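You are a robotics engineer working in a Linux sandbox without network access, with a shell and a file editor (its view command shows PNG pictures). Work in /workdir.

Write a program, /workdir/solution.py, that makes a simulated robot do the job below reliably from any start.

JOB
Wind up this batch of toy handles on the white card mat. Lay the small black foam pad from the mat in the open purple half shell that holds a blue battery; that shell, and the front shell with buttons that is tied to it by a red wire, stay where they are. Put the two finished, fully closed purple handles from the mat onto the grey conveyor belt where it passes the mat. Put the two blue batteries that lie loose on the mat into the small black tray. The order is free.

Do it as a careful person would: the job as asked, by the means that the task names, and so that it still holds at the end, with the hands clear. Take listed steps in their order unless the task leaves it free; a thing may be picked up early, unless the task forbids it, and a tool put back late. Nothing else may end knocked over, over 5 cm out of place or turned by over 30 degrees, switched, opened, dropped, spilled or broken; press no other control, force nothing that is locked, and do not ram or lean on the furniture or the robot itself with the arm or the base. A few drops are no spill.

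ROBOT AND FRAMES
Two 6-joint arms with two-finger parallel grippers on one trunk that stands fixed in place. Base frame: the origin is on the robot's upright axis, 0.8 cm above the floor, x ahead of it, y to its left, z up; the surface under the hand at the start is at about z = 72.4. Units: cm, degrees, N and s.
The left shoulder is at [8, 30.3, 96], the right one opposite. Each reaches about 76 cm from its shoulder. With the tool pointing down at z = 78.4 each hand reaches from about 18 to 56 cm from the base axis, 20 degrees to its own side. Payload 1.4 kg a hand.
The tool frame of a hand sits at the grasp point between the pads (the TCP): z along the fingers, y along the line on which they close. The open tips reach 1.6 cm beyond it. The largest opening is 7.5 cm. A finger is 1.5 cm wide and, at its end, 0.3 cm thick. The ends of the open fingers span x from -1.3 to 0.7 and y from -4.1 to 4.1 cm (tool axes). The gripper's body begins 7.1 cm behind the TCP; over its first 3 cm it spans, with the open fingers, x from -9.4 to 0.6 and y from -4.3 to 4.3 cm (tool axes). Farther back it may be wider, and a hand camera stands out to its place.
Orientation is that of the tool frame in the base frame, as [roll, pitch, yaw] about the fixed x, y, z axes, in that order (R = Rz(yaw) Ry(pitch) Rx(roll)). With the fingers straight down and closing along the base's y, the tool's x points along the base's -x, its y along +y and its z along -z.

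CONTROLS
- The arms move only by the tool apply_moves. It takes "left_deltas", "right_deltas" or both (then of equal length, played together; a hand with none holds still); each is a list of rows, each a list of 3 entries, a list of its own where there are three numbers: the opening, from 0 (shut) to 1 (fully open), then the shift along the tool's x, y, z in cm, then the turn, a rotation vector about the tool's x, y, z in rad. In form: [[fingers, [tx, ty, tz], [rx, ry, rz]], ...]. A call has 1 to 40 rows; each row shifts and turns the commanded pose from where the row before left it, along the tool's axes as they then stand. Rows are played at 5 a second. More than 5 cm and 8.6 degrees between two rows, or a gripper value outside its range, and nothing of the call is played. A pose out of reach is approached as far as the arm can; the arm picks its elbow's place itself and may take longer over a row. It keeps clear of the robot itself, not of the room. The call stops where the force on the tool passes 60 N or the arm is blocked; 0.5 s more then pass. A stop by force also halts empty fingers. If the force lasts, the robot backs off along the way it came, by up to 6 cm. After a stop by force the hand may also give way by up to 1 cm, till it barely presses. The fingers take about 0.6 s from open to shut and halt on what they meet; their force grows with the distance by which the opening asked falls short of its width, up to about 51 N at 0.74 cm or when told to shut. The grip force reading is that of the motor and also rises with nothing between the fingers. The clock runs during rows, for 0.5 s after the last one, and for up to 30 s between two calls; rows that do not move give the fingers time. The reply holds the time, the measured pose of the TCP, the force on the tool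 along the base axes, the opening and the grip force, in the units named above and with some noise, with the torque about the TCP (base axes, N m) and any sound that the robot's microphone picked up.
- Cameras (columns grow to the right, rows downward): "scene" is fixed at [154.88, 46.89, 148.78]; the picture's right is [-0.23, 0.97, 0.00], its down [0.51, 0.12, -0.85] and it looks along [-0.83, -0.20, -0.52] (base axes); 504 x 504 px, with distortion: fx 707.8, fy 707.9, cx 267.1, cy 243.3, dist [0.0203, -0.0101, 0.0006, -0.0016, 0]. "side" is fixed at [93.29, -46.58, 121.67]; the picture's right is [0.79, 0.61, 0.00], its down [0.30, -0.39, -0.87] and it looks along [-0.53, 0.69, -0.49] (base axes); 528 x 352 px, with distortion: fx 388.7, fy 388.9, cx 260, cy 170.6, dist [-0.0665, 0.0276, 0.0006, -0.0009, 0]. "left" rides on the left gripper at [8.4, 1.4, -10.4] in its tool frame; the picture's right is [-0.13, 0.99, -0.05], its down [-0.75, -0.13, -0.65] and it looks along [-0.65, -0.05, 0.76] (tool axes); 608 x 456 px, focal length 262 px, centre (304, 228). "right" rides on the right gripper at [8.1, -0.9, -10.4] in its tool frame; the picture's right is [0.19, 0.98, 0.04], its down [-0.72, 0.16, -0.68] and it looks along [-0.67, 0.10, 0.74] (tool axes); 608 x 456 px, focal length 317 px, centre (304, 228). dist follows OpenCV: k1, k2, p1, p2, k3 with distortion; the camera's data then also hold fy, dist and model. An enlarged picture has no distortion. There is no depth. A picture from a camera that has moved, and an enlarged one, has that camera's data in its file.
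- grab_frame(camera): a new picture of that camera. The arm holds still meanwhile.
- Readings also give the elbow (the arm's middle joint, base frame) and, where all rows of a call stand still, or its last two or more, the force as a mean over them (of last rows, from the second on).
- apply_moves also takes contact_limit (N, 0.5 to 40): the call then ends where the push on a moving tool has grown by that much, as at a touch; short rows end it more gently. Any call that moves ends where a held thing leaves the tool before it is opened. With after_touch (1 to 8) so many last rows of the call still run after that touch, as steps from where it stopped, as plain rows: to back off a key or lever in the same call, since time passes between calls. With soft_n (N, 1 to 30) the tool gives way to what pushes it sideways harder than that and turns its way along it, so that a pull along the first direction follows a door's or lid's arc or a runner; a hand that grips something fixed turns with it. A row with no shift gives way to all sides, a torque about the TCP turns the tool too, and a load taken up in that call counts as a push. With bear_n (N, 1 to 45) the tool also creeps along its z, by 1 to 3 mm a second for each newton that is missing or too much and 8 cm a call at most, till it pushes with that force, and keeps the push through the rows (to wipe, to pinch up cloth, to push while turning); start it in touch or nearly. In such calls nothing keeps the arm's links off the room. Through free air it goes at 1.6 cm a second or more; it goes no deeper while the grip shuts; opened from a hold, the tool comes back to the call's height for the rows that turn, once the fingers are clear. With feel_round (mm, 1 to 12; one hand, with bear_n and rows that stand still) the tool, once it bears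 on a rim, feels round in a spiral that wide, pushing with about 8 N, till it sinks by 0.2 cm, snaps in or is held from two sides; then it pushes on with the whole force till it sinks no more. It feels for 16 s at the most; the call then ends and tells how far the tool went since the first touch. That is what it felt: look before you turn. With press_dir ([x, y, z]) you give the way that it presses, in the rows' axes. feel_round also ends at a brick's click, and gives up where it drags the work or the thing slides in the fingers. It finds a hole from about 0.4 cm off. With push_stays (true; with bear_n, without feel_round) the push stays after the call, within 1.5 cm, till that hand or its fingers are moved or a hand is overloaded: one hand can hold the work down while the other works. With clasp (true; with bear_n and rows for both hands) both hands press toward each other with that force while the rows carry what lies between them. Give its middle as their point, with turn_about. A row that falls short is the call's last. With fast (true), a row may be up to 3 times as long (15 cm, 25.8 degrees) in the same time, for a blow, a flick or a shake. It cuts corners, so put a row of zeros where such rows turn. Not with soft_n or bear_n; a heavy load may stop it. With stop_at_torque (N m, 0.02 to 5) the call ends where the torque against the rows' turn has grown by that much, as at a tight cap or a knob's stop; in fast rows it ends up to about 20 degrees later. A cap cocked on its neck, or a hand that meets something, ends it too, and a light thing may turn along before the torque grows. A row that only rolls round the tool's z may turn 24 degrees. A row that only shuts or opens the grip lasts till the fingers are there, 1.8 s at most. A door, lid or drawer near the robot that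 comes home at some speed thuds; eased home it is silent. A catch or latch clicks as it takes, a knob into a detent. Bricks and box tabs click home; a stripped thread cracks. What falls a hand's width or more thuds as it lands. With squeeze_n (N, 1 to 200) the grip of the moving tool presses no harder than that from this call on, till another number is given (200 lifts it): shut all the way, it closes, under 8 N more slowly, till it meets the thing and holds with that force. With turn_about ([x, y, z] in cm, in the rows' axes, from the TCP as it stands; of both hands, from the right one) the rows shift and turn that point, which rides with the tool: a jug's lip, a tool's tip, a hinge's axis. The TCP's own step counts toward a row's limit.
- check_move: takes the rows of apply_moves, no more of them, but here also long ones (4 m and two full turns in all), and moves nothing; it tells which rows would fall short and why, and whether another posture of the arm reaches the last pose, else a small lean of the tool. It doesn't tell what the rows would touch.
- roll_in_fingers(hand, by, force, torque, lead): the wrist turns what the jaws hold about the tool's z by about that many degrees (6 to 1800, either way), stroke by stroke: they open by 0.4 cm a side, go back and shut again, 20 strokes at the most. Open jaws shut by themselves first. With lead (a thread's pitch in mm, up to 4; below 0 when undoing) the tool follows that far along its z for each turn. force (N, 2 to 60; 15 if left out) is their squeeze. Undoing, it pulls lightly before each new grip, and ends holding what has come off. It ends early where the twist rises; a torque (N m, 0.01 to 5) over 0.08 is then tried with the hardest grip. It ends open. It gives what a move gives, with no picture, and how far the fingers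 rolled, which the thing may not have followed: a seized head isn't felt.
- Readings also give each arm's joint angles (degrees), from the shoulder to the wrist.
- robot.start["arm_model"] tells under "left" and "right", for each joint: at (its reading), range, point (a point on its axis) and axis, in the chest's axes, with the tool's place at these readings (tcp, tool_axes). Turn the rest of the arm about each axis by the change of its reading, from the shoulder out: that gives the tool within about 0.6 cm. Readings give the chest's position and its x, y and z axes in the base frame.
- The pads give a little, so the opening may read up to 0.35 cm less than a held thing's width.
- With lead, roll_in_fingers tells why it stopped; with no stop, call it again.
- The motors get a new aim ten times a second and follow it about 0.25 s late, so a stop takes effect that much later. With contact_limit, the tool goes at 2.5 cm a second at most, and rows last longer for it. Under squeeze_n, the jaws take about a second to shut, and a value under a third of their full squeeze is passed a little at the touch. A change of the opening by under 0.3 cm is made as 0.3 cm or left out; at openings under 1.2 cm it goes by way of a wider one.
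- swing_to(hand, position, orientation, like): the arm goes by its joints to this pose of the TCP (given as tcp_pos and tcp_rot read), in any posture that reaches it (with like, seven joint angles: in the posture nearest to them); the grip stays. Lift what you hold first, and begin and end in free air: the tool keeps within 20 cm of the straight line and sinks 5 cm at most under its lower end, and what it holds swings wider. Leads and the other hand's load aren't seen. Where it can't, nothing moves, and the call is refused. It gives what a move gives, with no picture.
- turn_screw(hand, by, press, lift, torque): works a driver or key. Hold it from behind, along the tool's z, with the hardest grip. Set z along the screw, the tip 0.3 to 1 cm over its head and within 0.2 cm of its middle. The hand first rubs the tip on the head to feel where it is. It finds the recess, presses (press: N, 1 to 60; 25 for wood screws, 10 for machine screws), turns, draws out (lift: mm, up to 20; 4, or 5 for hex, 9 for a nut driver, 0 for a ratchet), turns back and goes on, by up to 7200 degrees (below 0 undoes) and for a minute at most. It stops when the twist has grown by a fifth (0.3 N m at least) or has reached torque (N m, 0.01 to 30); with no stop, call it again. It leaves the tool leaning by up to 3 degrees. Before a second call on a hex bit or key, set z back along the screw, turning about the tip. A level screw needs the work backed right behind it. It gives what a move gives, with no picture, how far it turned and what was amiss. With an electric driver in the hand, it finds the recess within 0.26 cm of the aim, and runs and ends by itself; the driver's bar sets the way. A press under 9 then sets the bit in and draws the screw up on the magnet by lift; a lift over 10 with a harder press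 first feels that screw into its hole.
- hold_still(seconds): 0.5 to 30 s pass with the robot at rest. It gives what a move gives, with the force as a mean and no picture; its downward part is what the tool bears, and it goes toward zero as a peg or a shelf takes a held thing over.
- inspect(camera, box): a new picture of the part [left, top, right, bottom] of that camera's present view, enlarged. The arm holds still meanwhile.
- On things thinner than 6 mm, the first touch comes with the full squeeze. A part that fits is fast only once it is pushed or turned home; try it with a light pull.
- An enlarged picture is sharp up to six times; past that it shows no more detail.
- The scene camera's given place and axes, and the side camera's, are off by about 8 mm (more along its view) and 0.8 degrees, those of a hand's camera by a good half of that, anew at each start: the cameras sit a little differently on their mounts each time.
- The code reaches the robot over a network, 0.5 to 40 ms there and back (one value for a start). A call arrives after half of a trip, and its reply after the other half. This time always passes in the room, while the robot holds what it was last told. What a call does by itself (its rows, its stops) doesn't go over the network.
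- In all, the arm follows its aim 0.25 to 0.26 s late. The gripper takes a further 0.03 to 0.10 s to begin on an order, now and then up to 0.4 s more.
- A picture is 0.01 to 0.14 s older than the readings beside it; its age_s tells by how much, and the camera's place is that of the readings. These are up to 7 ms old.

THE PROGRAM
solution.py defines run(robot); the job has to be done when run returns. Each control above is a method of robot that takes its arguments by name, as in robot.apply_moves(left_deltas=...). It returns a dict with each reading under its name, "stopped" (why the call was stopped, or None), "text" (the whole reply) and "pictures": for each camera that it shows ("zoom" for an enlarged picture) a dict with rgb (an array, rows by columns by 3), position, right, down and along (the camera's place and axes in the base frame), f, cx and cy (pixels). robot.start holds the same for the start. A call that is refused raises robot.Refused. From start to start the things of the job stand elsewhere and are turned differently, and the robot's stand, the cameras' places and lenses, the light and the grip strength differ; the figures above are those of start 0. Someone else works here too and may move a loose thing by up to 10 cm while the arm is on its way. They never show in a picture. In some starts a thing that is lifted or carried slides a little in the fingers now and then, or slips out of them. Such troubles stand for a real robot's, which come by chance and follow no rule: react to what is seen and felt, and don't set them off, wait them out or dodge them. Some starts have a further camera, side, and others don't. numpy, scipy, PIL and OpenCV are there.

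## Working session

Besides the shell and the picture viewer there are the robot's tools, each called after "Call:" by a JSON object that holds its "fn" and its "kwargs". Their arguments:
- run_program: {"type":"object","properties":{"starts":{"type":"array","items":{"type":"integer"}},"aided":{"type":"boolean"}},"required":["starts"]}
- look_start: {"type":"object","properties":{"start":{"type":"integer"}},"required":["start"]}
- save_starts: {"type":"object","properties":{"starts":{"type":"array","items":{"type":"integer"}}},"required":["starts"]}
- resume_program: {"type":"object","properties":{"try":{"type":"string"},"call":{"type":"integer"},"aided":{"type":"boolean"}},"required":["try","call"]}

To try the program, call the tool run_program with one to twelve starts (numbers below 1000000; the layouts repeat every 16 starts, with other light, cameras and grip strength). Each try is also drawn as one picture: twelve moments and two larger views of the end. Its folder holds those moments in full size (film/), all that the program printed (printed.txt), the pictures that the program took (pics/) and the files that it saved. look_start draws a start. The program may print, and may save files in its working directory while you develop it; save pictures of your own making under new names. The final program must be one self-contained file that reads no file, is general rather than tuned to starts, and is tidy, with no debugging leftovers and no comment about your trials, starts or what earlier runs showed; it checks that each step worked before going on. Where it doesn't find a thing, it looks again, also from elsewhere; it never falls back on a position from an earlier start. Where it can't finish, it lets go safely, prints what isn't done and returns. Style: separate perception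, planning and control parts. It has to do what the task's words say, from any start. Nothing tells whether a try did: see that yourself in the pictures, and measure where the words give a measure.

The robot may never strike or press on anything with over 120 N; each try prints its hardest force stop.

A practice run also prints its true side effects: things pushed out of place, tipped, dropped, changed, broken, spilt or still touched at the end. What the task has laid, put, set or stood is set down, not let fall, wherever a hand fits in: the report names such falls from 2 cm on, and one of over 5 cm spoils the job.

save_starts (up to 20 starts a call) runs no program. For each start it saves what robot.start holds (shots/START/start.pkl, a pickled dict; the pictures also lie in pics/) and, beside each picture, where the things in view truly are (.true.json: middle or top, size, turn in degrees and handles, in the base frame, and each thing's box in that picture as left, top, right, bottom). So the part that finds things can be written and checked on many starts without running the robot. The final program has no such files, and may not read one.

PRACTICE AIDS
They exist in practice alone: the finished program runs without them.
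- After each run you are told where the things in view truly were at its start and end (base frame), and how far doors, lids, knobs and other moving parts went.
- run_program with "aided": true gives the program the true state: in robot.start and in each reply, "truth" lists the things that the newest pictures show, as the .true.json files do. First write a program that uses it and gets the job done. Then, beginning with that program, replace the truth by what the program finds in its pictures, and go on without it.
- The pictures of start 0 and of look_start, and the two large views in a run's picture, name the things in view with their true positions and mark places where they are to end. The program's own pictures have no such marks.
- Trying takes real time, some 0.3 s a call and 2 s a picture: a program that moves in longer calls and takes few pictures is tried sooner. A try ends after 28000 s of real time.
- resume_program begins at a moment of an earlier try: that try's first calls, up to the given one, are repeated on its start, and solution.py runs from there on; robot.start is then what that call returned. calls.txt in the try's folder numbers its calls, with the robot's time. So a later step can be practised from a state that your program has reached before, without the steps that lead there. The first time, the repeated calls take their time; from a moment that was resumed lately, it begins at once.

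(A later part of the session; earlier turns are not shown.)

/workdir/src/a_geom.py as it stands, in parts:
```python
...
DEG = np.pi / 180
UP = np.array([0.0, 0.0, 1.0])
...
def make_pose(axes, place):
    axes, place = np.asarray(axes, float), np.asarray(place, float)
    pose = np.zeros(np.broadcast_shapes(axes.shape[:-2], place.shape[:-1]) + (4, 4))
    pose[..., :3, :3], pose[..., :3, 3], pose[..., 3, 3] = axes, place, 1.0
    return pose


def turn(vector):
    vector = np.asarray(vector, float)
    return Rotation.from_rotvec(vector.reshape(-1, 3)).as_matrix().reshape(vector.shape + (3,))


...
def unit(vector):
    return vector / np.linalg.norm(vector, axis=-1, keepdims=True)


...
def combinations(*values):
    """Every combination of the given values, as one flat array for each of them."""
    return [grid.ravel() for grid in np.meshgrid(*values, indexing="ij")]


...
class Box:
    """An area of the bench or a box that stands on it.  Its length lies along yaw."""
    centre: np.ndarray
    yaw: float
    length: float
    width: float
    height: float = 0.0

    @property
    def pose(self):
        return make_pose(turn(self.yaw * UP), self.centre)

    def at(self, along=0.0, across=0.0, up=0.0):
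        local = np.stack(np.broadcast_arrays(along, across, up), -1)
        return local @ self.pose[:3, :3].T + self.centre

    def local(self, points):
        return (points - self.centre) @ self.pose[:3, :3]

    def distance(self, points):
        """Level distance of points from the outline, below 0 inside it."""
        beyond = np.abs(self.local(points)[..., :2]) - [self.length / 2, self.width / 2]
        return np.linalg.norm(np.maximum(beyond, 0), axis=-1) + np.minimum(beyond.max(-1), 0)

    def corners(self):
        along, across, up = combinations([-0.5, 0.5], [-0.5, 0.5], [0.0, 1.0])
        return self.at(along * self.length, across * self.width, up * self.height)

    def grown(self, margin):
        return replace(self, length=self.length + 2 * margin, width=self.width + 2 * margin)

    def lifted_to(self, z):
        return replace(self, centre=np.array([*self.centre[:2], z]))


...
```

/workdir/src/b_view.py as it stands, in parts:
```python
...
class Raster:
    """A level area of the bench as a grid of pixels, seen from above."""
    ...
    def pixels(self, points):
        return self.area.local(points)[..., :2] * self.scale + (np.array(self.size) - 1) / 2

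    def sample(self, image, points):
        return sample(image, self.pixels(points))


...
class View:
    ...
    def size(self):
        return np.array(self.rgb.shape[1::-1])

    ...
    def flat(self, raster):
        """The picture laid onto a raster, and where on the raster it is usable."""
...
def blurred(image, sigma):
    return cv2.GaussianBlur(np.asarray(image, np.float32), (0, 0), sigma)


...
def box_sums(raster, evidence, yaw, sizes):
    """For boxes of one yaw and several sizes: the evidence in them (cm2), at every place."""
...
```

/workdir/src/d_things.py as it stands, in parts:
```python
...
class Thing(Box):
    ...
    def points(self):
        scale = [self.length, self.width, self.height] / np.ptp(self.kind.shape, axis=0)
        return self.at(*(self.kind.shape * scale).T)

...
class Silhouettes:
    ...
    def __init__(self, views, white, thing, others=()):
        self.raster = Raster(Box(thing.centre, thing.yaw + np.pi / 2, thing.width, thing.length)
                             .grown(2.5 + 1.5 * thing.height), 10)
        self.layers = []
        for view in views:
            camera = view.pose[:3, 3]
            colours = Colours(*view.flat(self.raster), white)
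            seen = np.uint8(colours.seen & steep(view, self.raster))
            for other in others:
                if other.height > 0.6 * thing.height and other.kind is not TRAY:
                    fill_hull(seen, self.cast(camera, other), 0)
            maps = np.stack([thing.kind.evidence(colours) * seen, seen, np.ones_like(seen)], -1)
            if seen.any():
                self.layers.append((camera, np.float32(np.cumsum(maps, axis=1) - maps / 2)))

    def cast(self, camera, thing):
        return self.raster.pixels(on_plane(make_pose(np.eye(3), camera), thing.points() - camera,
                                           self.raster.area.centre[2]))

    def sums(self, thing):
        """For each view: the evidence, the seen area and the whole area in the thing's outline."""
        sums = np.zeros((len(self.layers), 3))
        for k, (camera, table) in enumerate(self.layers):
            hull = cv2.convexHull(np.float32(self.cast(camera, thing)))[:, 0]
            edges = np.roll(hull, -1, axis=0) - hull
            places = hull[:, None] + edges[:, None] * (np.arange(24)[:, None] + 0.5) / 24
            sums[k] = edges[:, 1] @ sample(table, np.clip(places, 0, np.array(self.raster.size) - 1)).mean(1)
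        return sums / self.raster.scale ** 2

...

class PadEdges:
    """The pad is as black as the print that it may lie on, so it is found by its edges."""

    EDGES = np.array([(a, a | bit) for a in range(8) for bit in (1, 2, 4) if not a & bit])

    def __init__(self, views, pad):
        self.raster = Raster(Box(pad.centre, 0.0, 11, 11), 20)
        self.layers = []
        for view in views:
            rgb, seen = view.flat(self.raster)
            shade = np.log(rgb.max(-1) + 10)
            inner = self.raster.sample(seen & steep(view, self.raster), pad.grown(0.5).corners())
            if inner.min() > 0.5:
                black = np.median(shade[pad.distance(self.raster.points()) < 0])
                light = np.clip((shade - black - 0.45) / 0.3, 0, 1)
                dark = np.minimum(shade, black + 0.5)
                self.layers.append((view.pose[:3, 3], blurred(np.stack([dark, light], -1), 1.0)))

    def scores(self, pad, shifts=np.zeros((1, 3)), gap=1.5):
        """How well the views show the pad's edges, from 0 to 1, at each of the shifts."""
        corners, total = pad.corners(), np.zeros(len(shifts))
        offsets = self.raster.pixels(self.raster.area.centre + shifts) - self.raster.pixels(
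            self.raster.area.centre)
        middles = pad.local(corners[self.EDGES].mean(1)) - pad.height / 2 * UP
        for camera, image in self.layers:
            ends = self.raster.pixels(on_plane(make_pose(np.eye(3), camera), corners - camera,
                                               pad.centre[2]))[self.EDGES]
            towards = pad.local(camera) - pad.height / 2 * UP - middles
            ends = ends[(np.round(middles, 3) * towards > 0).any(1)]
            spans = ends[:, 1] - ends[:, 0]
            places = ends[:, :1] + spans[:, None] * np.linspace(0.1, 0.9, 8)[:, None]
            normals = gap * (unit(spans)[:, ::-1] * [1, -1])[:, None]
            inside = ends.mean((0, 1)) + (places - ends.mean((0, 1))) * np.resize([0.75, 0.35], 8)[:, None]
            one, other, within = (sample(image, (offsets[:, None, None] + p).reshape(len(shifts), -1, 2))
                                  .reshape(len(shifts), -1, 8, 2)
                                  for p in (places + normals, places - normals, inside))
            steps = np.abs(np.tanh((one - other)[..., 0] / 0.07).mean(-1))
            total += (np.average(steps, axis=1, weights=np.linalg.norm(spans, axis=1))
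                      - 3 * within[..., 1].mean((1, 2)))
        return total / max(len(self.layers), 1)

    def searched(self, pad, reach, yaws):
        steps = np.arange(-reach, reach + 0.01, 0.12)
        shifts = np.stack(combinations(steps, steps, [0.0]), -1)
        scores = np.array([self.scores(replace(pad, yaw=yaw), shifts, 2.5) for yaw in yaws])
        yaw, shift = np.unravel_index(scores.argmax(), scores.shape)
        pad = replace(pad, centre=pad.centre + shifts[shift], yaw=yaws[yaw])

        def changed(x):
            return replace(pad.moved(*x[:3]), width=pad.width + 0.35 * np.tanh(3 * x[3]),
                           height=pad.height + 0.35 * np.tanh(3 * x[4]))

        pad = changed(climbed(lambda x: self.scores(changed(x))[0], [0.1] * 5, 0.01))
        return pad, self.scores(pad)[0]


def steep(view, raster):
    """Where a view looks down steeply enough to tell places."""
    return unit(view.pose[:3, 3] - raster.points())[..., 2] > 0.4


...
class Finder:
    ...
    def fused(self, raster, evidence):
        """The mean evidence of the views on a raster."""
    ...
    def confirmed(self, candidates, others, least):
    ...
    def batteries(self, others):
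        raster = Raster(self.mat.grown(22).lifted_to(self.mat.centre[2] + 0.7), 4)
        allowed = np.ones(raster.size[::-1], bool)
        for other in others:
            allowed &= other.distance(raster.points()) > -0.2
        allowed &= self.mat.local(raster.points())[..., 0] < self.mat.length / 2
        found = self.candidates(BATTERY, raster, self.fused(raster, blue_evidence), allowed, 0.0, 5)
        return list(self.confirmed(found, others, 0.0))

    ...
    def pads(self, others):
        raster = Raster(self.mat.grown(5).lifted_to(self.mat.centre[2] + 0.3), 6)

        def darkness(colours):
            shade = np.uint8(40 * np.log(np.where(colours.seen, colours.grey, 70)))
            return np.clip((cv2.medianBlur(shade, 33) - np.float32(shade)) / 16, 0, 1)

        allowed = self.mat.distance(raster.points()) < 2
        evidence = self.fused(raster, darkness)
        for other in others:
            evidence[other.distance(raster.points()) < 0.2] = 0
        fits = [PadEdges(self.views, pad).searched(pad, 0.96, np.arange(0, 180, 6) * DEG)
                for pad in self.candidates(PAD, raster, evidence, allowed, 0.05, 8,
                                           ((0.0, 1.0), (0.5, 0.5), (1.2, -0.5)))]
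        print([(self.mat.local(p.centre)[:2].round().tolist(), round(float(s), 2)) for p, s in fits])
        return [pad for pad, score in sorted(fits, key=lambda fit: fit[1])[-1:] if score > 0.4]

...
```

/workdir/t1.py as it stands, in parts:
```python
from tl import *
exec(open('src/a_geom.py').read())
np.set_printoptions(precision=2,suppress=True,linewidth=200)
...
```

```bash
cd /workdir && python - <<'E'
s=open('src/d_things.py').read()
s=s.replace('''                black = np.median(shade[pad.distance(self.raster.points()) < 0])
''','''                black = min(np.median(shade[pad.distance(self.raster.points()) < 0]),
                            np.log(0.4 * np.percentile(view.rgb[::8, ::8], 98) + 10))
''')
i=s.index("        raster = Raster(self.mat.grown(5)");j=s.index("        for other in others:\n            evidence[other")
s=s[:i]+'''        raster = Raster(self.mat.grown(-0.5).lifted_to(self.mat.centre[2] + 0.3), 6)
        disc = cv2.getStructuringElement(cv2.MORPH_ELLIPSE, (19, 19))

        def darkness(colours):
            """Small spots that are black on white, or blacker than the black print."""
            if colours.seen.sum() < 100:
                return 0.0
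            shade = np.float32(np.log(colours.grey))
            white = np.percentile(shade[colours.seen], 97)
            black = np.median(np.append(shade[colours.seen & (shade < white - 0.7)], white - 1.3))
            on_white, on_black = (cv2.morphologyEx(np.minimum(shade, np.float32(most)),
                                                   cv2.MORPH_BLACKHAT, disc) for most in (white, black))
            return np.clip(np.maximum((on_white - 0.9) / 0.3, on_black / 0.35), 0, 1)

        allowed = np.ones(raster.size[::-1], bool)
        evidence = self.fused(raster, darkness)
'''+s[j:]
s=s.replace("evidence[other.distance(raster.points()) < 0.2] = 0","evidence[other.distance(raster.points()) < 0.3 * other.height] = 0")
s=s.replace("allowed, 0.0, 5)","allowed, 0.1, 5)").replace("self.confirmed(found, others, 0.0)","self.confirmed(found, others, 0.65)")
open('src/d_things.py','w').write(s)
E
export OMP_NUM_THREADS=1 OPENBLAS_NUM_THREADS=1; (python t14.py 0 1 2 4 5 6 7 > /tmp/a & python t14.py 8 9 11 13 14 15 19 >/tmp/b; wait); cat /tmp/a /tmp/b | sed -E 's/(ha|fr|op|tr)\([^)]*\) //g; s/\.0\b//g'
```

```text
[([19, 9], 0.56), ([19, 6], 0.49), ([18, 3], 0.59), ([19, -2], 0.53), ([18, -4], 0.5), ([18, -5], 0.42), ([17, 4], 0.31), ([18, 3], 0.59)]
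belt 0.66 #0 t4 belt [1.18 1.42] ba(-0.4,-0.1,-1|0.96 0.92) ba(-0.4,-0.1,0|0.96 0.91) fo(7.7,-9.3,73|0.74) 
[([20, 8], 0.49), ([9, -3], 0.5), ([19, -8], 0.36), ([18, -5], 0.67), ([18, -3], 0.58), ([18, 2], 0.57), ([18, 4], 0.61), ([20, 7], 0.52)]
belt 0.36 #1 t4 belt [0.78 1.58] ba(-0.1,0,1|0.95 0.82) ba(-0.1,-0.2,1|0.97 0.78) fo(-0.3,9.7,75|0.74) 
[([21, 6], 0.44), ([9, -5], 0.9), ([20, -7], 0.43), ([20, -5], 0.58), ([20, -3], 0.52), ([21, 3], 0.51), ([20, 4], 0.58), ([21, 8], 0)]
belt 0.44 #2 t4 belt [0.63 1.09] ba(0,-0,-1|0.95 0.85) ba(0.1,-0.2,-1|0.93 0.85) fo(0.3,0,-1|1.08) 
[([10, -5], 0.79), ([15, 2], 0.45), ([22, -9], 0.36), ([25, 4], 0.5), ([4, 5], 0.39), ([22, 7], 0.52), ([22, -7], 0.34), ([13, 3], 0.49)]
belt 0.62 #4 t5 belt [0.91 1.24] ba(0.5,0,-0|0.96 0.94) ba(0.2,0.4,-1|0.97 0.94) fo(0.4,0.3,-0|1.10) 
[([20, 7], 0.5), ([20, 5], 0.5), ([18, 3], 0.66), ([18, -2], 0.59), ([18, -5], 0.71), ([18, -6], 0.45), ([18, -3], 0.65), ([8, -4], 0.72)]
belt 0.56 #5 t4 belt [1.38 1.4 ] ba(0.1,-0.4,1|0.94 0.80) ba(-0.1,-0.3,0|0.92 0.82) fo(-0,-0.4,-0|1.05) 
[([22, 9], 0.45), ([10, -4], 0.79), ([24, 4], 0.49), ([24, -5], 0.42), ([21, 7], 0.54), ([20, -5], 0.61), ([21, -6], 0.33), ([20, -3], 0.48)]
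belt 0.54 #6 t4 belt [1.36 1.49] ba(0.3,-0.6,-1|0.97 0.90) ba(-0,-0.5,-0|0.94 0.90) fo(-0.4,-0.2,-0|1.00) 
[([10, -5], 0.77), ([25, 5], 0.6), ([22, 7], 0.53), ([21, -6], 0.62), ([21, -6], 0.64), ([21, -10], 0.34), ([22, 7], 0.64), ([22, 4], 0.56)]
belt 0.55 #7 t4 belt [1.74 1.28] ba(0,0.9,0|1.00 0.88) ba(0.7,-0.6,-0|0.94 0.79) fo(0.3,-0,1|1.10) 
[([23, 9], 0.46), ([22, 7], 0.5), ([20, 3], 0.57), ([20, -6], 0.52), ([20, -4], 0.69), ([21, -2], 0.52), ([21, -9], 0.43), ([10, -5], 0.78)]
belt 0.64 #8 t3 belt [1.  1.3] ba(-0.1,-0,-0|0.96 0.95) ba(-0.1,-0,-0|0.94 0.89) fo(-0.1,0.1,-0|1.07) 
[([23, 8], 0.42), ([25, 4], 0.6), ([25, -5], 0.37), ([22, 5], 0.44), ([10, -5], 0.76), ([21, -7], 0.29), ([20, -5], 0.52), ([22, -10], 0.3)]
belt 0.65 #9 t3 belt [1.45 1.49] ba(-0.1,-0.2,0|0.96 0.96) ba(-0.2,-0.1,-0|0.95 0.93) fo(-0,-0.2,-1|1.01) 
[([22, 8], 0.37), ([10, -5], 0.84), ([20, -5], 0.54), ([21, -7], 0.28), ([20, -4], 0.5), ([24, 3], 0.47), ([21, 4], 0.51), ([22, 0], 0.54)]
belt 0.52 #11 t4 belt [1.9  1.25] ba(0.6,0.4,-1|0.96 0.91) ba(-0.1,-0.7,-1|0.95 0.82) fo(0.3,-0.2,-1|0.98) 
[([20, -6], 0.49), ([21, -9], 0.33), ([20, -3], 0.56), ([20, 0], 0.44), ([20, 4], 0.56), ([10, -5], 0.71), ([22, 7], 0.42), ([10, -5], 0.76)]
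belt 0.56 #13 t4 belt [1.25 1.15] ba(0.2,0,0|0.96 0.92) ba(0.3,0,1|0.94 0.91) fo(-0,-0.2,-1|1.06) 
[([24, 3], 0.5), ([22, 9], 0.6), ([22, 9], 0.62), ([20, 3], 0.61), ([24, -6], 0.44), ([21, 2], 0.57), ([18, 5], 0.41), ([10, -5], 0.65)]
belt 0.5 #14 t4 belt [1.78 1.21] ba(0.1,0.4,0|0.96 0.90) ba(0.3,0.3,-1|0.95 0.87) fo(0.4,-0.2,-0|1.00) 
[([22, -9], 0.35), ([21, -5], 0.44), ([22, 8], 0.43), ([10, -4], 0.37), ([21, -2], 0.46), ([21, 7], 0.45), ([21, 3], 0.48), ([-1, -4], 0.05)]
belt 0.51 #15 t4 belt [0.85 1.78] ba(-0.1,-0.1,0|0.96 0.89) ba(-0.1,-0.2,-0|0.96 0.89) fo(8.2,-10.7,71|0.78) 
[([18, 8], 0.52), ([-23, 15], 0.5), ([-18, 16], 0.35), ([-14, 15], 0.48), ([9, -4], 0.71), ([9, -4], 0.9), ([18, -4], 0.62), ([19, -9], 0.57)]
belt 0.53 #19 t4 belt [0.78 0.6 ] ba(-0.1,0.2,0|0.97 0.94) ba(-0.1,0.2,1|0.96 0.93) fo(0,0.2,-1|1.09) 
```

```bash
cd /workdir && python - <<'E'
s=open('src/d_things.py').read()
s=s.replace('''                black = min(np.median(shade[pad.distance(self.raster.points()) < 0]),
''','''                black = min(np.percentile(shade[seen & (pad.distance(self.raster.points()) < 1.5)], 60),
''')
s=s.replace('''        corners, total = pad.corners(), np.zeros(len(shifts))
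''','''        corners, sides, ends_, light = pad.corners(), 0.0, 0.0, np.zeros(len(shifts))
''')
s=s.replace('''            ends = ends[(np.round(middles, 3) * towards > 0).any(1)]
''','''            visible = (np.round(middles, 3) * towards > 0).any(1)
            ends, long = ends[visible], np.ptp(self.EDGES[visible], axis=1) == 4
''')
s=s.replace('''            total += (np.average(steps, axis=1, weights=np.linalg.norm(spans, axis=1))
                      - 3 * within[..., 1].mean((1, 2)))
        return total / max(len(self.layers), 1)
''','''            sides += steps[:, long].mean(1)
            ends_ += np.average(steps, axis=1, weights=np.linalg.norm(spans, axis=1) * ~long)
            light += within[..., 1].mean((1, 2))
        return (np.minimum(sides, ends_) - 3 * light) / max(len(self.layers), 1)
''')
s=s.replace('''        fits = [PadEdges(self.views, pad).searched(pad, 0.96,''','''        streaks = [next(box_sums(raster, evidence, yaw, [(11, 0.5)])) / 5.5
                   for yaw in np.arange(0, 180, 6) * DEG]
        evidence = np.maximum(evidence - 1.3 * np.max(streaks, axis=0), 0)
        self.dbg = evidence
        fits = [PadEdges(self.views, pad).searched(pad, 1.2,''').replace("allowed, 0.05, 8,\n                                           ((0.0, 1.0), (0.5, 0.5), (1.2, -0.5)))]","allowed, 0.01, 8)]")
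open('src/d_things.py','w').write(s)
E
export OMP_NUM_THREADS=1 OPENBLAS_NUM_THREADS=1; (python t14.py 0 1 2 4 5 6 7 > /tmp/a & python t14.py 8 9 11 13 14 15 19 >/tmp/b; wait); cat /tmp/a /tmp/b | sed -E 's/(ha|fr|op|tr|ba)\([^)]*\) //g; s/\.0\b//g; s/[,()]//g'
```

```text
[[19 9] 0.46 [9 -4] 0.79 [18 -5] 0.45 [4 3] 0.37 [-3 7] 0.41 [19 8] 0.49 [9 -5] 0.5 [21 5] 0.33]
belt 0.66 #0 t4 belt [1.18 1.42] fo-0.3-0.21|1.06 
[[9 -4] 0.82 [21 8] 0.5 [4 5] 0.32 [16 -15] 0.59 [-15 15] 0.47 [18 -5] 0.65 [-10 16] 0.45 [19 -8] 0.61]
belt 0.36 #1 t4 belt [0.78 1.58] fo-0.4-0.32|1.01 
[[9 -5] 0.9 [21 6] 0.48 [9 -5] 0.9 [20 -7] 0.53 [4 5] 0.37 [-3 -9] 0.25 [24 8] -0.13 [27 -7] 0.44]
belt 0.44 #2 t4 belt [0.63 1.09] fo0.40.11|1.12 
[[10 -5] 0.78 [25 5] 0.41 [21 7] 0.61 [5 5] 0.45 [20 -2] 0.49 [21 -6] 0.45 [10 -5] 0.78 [22 7] 0.58]
belt 0.62 #4 t5 belt [0.91 1.24] fo0.50.1-1|0.99 
[[8 -4] 0.79 [19 7] 0.5 [8 -4] 0.78 [18 -6] 0.68 [4 4] 0.34 [19 7] 0.51 [-14 -10] 0.42 [17 -4] 0.51]
belt 0.56 #5 t4 belt [1.38 1.4 ] fo-0-0.30|1.08 
[[10 -4] 0.79 [22 9] 0.47 [24 4] 0.41 [20 -6] 0.39 [22 9] 0.47 [23 -4] 0.56 [10 -4] 0.82 [5 4] 0.37]
belt 0.54 #6 t4 belt [1.36 1.49] fo-0.4-0.11|1.07 
[[10 -5] 0.77 [25 5] 0.73 [22 7] 0.57 [21 -6] 0.48 [20 5] 0.51 [5 5] 0.36 [22 7] 0.54 [17 -17] 0.19]
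belt 0.55 #7 t4 belt [1.74 1.28] fo0.3-02|1.10 
[[10 -5] 0.88 [22 9] 0.59 [20 -6] 0.59 [10 -5] 0.88 [-18 16] 0.69 [4 5] 0.36 [21 7] 0.59 [-4 8] 0.28]
belt 0.64 #8 t4 belt [1.  1.3] fo-0.10.11|1.08 
[[24 3] 0.59 [23 8] 0.43 [10 -5] 0.76 [25 -6] 0.47 [6 5] 0.34 [22 7] 0.38 [21 -7] 0.45 [10 -6] 0.41]
belt 0.65 #9 t4 belt [1.45 1.49] fo-0-0.21|0.95 
[[10 -5] 0.82 [22 7] 0.49 [24 4] 0.43 [-5 9] 0.44 [10 -5] 0.82 [20 -6] 0.49 [4 4] 0.45 [17 -16] 0.02]
belt 0.52 #11 t4 belt [1.9  1.25] fo0.3-0.2-1|1.02 
[[10 -5] 0.75 [20 5] 0.5 [21 -8] 0.48 [10 -5] 0.74 [-1 -4] 0.34 [4 4] 0.39 [21 8] 0.6 [20 -6] 0.57]
belt 0.56 #13 t4 belt [1.25 1.15] fo-0-0.21|1.06 
[[24 4] 0.55 [10 -5] 0.8 [21 9] 0.52 [24 -4] 0.58 [21 9] 0.53 [4 4] 0.33 [21 -7] 0.49 [-22 -13] 0.29]
belt 0.5 #14 t4 belt [1.78 1.21] fo0.4-0.2-1|1.01 
[[10 -5] 0.85 [23 9] 0.6 [21 -9] 0.56 [-23 -15] 0.27 [20 6] 0.59 [25 8] 0.37 [-1 -5] 0.29 [10 -5] 0.78]
belt 0.51 #15 t4 belt [0.85 1.78] fo-0.1-0.2-0|1.01 
[[9 -4] 0.86 [20 8] 0.68 [9 -4] 0.87 [-22 15] 0.37 [5 3] 0.28 [18 -4] 0.53 [-11 16] 0.4 [-25 -10] 0.33]
belt 0.53 #19 t4 belt [0.78 0.6 ] fo-00.2-0|1.11 
```

```bash
cd /workdir && python - <<'E'
s=open('src/d_things.py').read()
i=s.index('class PadEdges');j=s.index('    def searched')
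s=s[:i]+'''class PadEdges:
    """The pad is as black as the print that it may lie on, so it is known by its sharp
    edges with plain, dark faces between them."""

    EDGES = np.array([(a, a | bit) for a in range(8) for bit in (1, 2, 4) if not a & bit])

    def __init__(self, views, pad):
        self.raster = Raster(Box(pad.centre, 0.0, 12, 12), 20)
        near = pad.distance(self.raster.points()) < 1.5
        self.layers = []
        for view in views:
            rgb, seen = view.flat(self.raster)
            if (seen & steep(view, self.raster))[near].mean() > 0.9:
                shade = np.log(rgb.max(-1) + 10)
                black = min(np.percentile(shade[near], 60),
                            np.log(0.4 * np.percentile(view.rgb[::8, ::8], 98) + 10))
                dark = blurred(np.minimum(shade, black + 0.5), 1.0)
                flaws = (np.tanh(np.hypot(*np.gradient(blurred(dark, 1.0))) / 0.03) ** 2
                         + 3 * np.clip((shade - black - 0.45) / 0.3, 0, 1))
                self.layers.append((view.pose[:3, 3], dark, np.float32(flaws)))

    def scores(self, pad, shifts=np.zeros((1, 3)), gap=1.5):
        """How well the views show the pad, up to 1, at each of the shifts."""
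        offsets = shifts[:, None, :2] * self.raster.scale
        edges = pad.corners()[self.EDGES]
        middles = pad.local(edges.mean(1)) - pad.height / 2 * UP
        along, across = combinations(np.linspace(-0.4, 0.4, 8), [-0.27, 0, 0.27])
        faces = pad.at(along * pad.length, across * pad.width, pad.height)
        sides, ends, flawed = np.zeros((3, len(shifts)))
        for camera, dark, flaws in self.layers:
            towards = pad.local(camera) - pad.height / 2 * UP - middles
            visible = (np.round(middles, 3) * towards > 0).any(1)
            long = np.ptp(self.EDGES[visible], axis=1) == 4
            first, last = self.raster.cast(camera, edges[visible]).transpose(1, 0, 2)[:, :, None]
            places = first + (last - first) * np.linspace(0.1, 0.9, 8)[:, None]
            normals = gap * unit(last - first)[..., ::-1] * [1, -1]
            one, other = (sample(dark, offsets + (places + side * normals).reshape(-1, 2))
                          for side in (1, -1))
            steps = np.abs(np.tanh((one - other) / 0.07).reshape(len(shifts), -1, 8).mean(-1))
            sides += steps[:, long].mean(1)
            ends += np.average(steps, axis=1, weights=np.linalg.norm(last - first, axis=(1, 2)) * ~long)
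            flawed += sample(flaws, offsets + self.raster.cast(camera, faces)).mean(1)
        return (np.minimum(sides, ends) - flawed) / max(len(self.layers), 1)

'''+s[j:]
i=s.index('    def cast(self, camera, thing)');j=s.index('    def sums')
s=s[:i]+s[j:]
s=s.replace("self.cast(camera, other)","self.raster.cast(camera, other.points())").replace("self.cast(camera, thing)","self.raster.cast(camera, points)").replace("        sums = np.zeros((len(self.layers), 3))","        sums, points = np.zeros((len(self.layers), 3)), thing.points()")
s=s.replace("        self.dbg = evidence\n","")
open('src/d_things.py','w').write(s)
s=open('src/b_view.py').read()
s=s.replace('''    def sample(self, image, points):''','''    def cast(self, camera, points):
        """The pixels that points above the raster cover, as seen from a camera's place."""
        rays = points - camera
        return self.pixels(camera + rays * (self.area.centre[2] - camera[2]) / np.minimum(rays[..., 2:], -0.1))

    def sample(self, image, points):''')
open('src/b_view.py','w').write(s)
s=open('src/a_geom.py').read()
s=s.replace('''    @property
    def pose(self):
        return make_pose(turn(self.yaw * UP), self.centre)
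''','''    @property
    def axes(self):
        cos, sin = np.cos(self.yaw), np.sin(self.yaw)
        return np.array([[cos, -sin, 0], [sin, cos, 0], [0, 0, 1]])

    @property
    def pose(self):
        return make_pose(self.axes, self.centre)
''').replace("local @ self.pose[:3, :3].T + self.centre","local @ self.axes.T + self.centre").replace("(points - self.centre) @ self.pose[:3, :3]","(points - self.centre) @ self.axes")
open('src/a_geom.py','w').write(s)
E
export OMP_NUM_THREADS=1 OPENBLAS_NUM_THREADS=1; (python t14.py 0 1 2 4 5 6 7 > /tmp/a & python t14.py 8 9 11 13 14 15 19 >/tmp/b; wait); cat /tmp/a /tmp/b | sed -E 's/(ha|fr|op|tr|ba)\([^)]*\) //g; s/\.0\b//g; s/[()]//g; s/, / /g'
```

```text
[[20 9] 0.16 [9 -4] 0.74 [18 -5] 0.01 [4 3] 0.32 [-5 10] -0.26 [20 8] 0.32 [9 -5] 0.27 [20 3] 0.05]
belt 0.66 #0 t3 belt [1.18 1.42] fo-0.4,-0.1,0|1.03 
[[9 -4] 0.76 [20 8] 0.25 [4 4] 0.24 [15 -15] 0.14 [-17 15] 0.05 [19 -4] 0.14 [-10 17] -0.02 [19 -7] -0.1]
belt 0.36 #1 t3 belt [0.78 1.58] fo-0.4,-0.3,1|1.00 
[[9 -5] 0.85 [21 6] 0.38 [9 -5] 0.84 [20 -7] 0.14 [4 4] 0.03 [-5 -11] -0.19 [24 9] -0.18 [27 -6] 0.29]
belt 0.44 #2 t4 belt [0.63 1.09] fo0.4,0.1,0|1.11 
[[10 -5] 0.72 [25 5] 0.26 [21 7] 0.47 [5 5] -0.02 [20 -1] 0.04 [21 -6] 0.15 [10 -5] 0.74 [21 7] 0.27]
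belt 0.62 #4 t4 belt [0.91 1.24] fo0.4,0.1,-1|1.00 
[[8 -4] 0.76 [19 7] 0.41 [8 -4] 0.76 [19 -5] 0.15 [4 3] 0.27 [19 7] 0.41 [-12 -10] 0.08 [19 -4] 0.16]
belt 0.56 #5 t4 belt [1.38 1.4 ] fo-0,-0.3,0|1.07 
[[10 -4] 0.78 [22 9] 0.35 [24 4] 0.22 [22 -6] 0.05 [22 9] 0.35 [24 -5] 0.22 [10 -4] 0.79 [5 4] 0.16]
belt 0.54 #6 t4 belt [1.36 1.49] fo-0.4,-0.1,1|1.07 
[[10 -5] 0.74 [25 5] 0.36 [22 7] 0.36 [21 -6] 0.12 [21 6] 0.06 [5 5] 0.11 [22 7] 0.36 [17 -17] -0.16]
belt 0.55 #7 t3 belt [1.74 1.28] fo0.3,-0,2|1.11 
[[10 -5] 0.85 [22 9] 0.25 [20 -6] 0.12 [10 -5] 0.85 [-18 17] 0.42 [4 3] 0.28 [21 7] 0.37 [-4 8] -0.17]
belt 0.64 #8 t3 belt [1.  1.3] fo-0.1,0.1,0|1.08 
[[25 3] 0.32 [22 8] 0.28 [10 -5] 0.72 [25 -6] 0.36 [5 4] 0.17 [22 7] 0.24 [21 -6] -0.04 [10 -6] 0.32]
belt 0.65 #9 t3 belt [1.45 1.49] fo-0,-0.2,2|0.99 
[[10 -5] 0.76 [22 7] 0.35 [24 3] 0.18 [-5 8] -0.13 [10 -5] 0.76 [21 -6] 0.08 [4 4] 0.18 [17 -16] -0.14]
belt 0.52 #11 t4 belt [1.9  1.25] fo0.3,-0.2,-0|0.98 
[[10 -5] 0.71 [21 7] 0.29 [20 -7] -0 [10 -5] 0.71 [-1 -4] -0.14 [4 4] 0.34 [21 8] 0.34 [20 -6] 0.17]
belt 0.56 #13 t3 belt [1.25 1.15] fo0,-0.2,1|1.05 
[[24 3] 0.33 [10 -5] 0.69 [22 9] 0.26 [24 -4] 0.28 [22 9] 0.29 [4 3] 0.18 [22 -7] 0.02 [-18 -13] 0.05]
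belt 0.5 #14 t4 belt [1.78 1.21] fo0.4,-0.2,-1|1.02 
[[10 -5] 0.81 [22 8] 0.34 [21 -10] -0.04 [-24 -15] -0.14 [21 7] 0.38 [27 9] 0.1 [-1 -5] -0.27 [10 -5] 0.73]
belt 0.51 #15 t4 belt [0.85 1.78] fo-0,-0.2,-0|1.03 
[[9 -4] 0.81 [18 8] 0.33 [9 -4] 0.82 [-22 15] 0.29 [5 3] -0.21 [19 -5] 0.14 [-12 16] 0.22 [-24 -10] 0.21]
belt 0.53 #19 t4 belt [0.78 0.6 ] fo-0,0.2,0|1.09 
```

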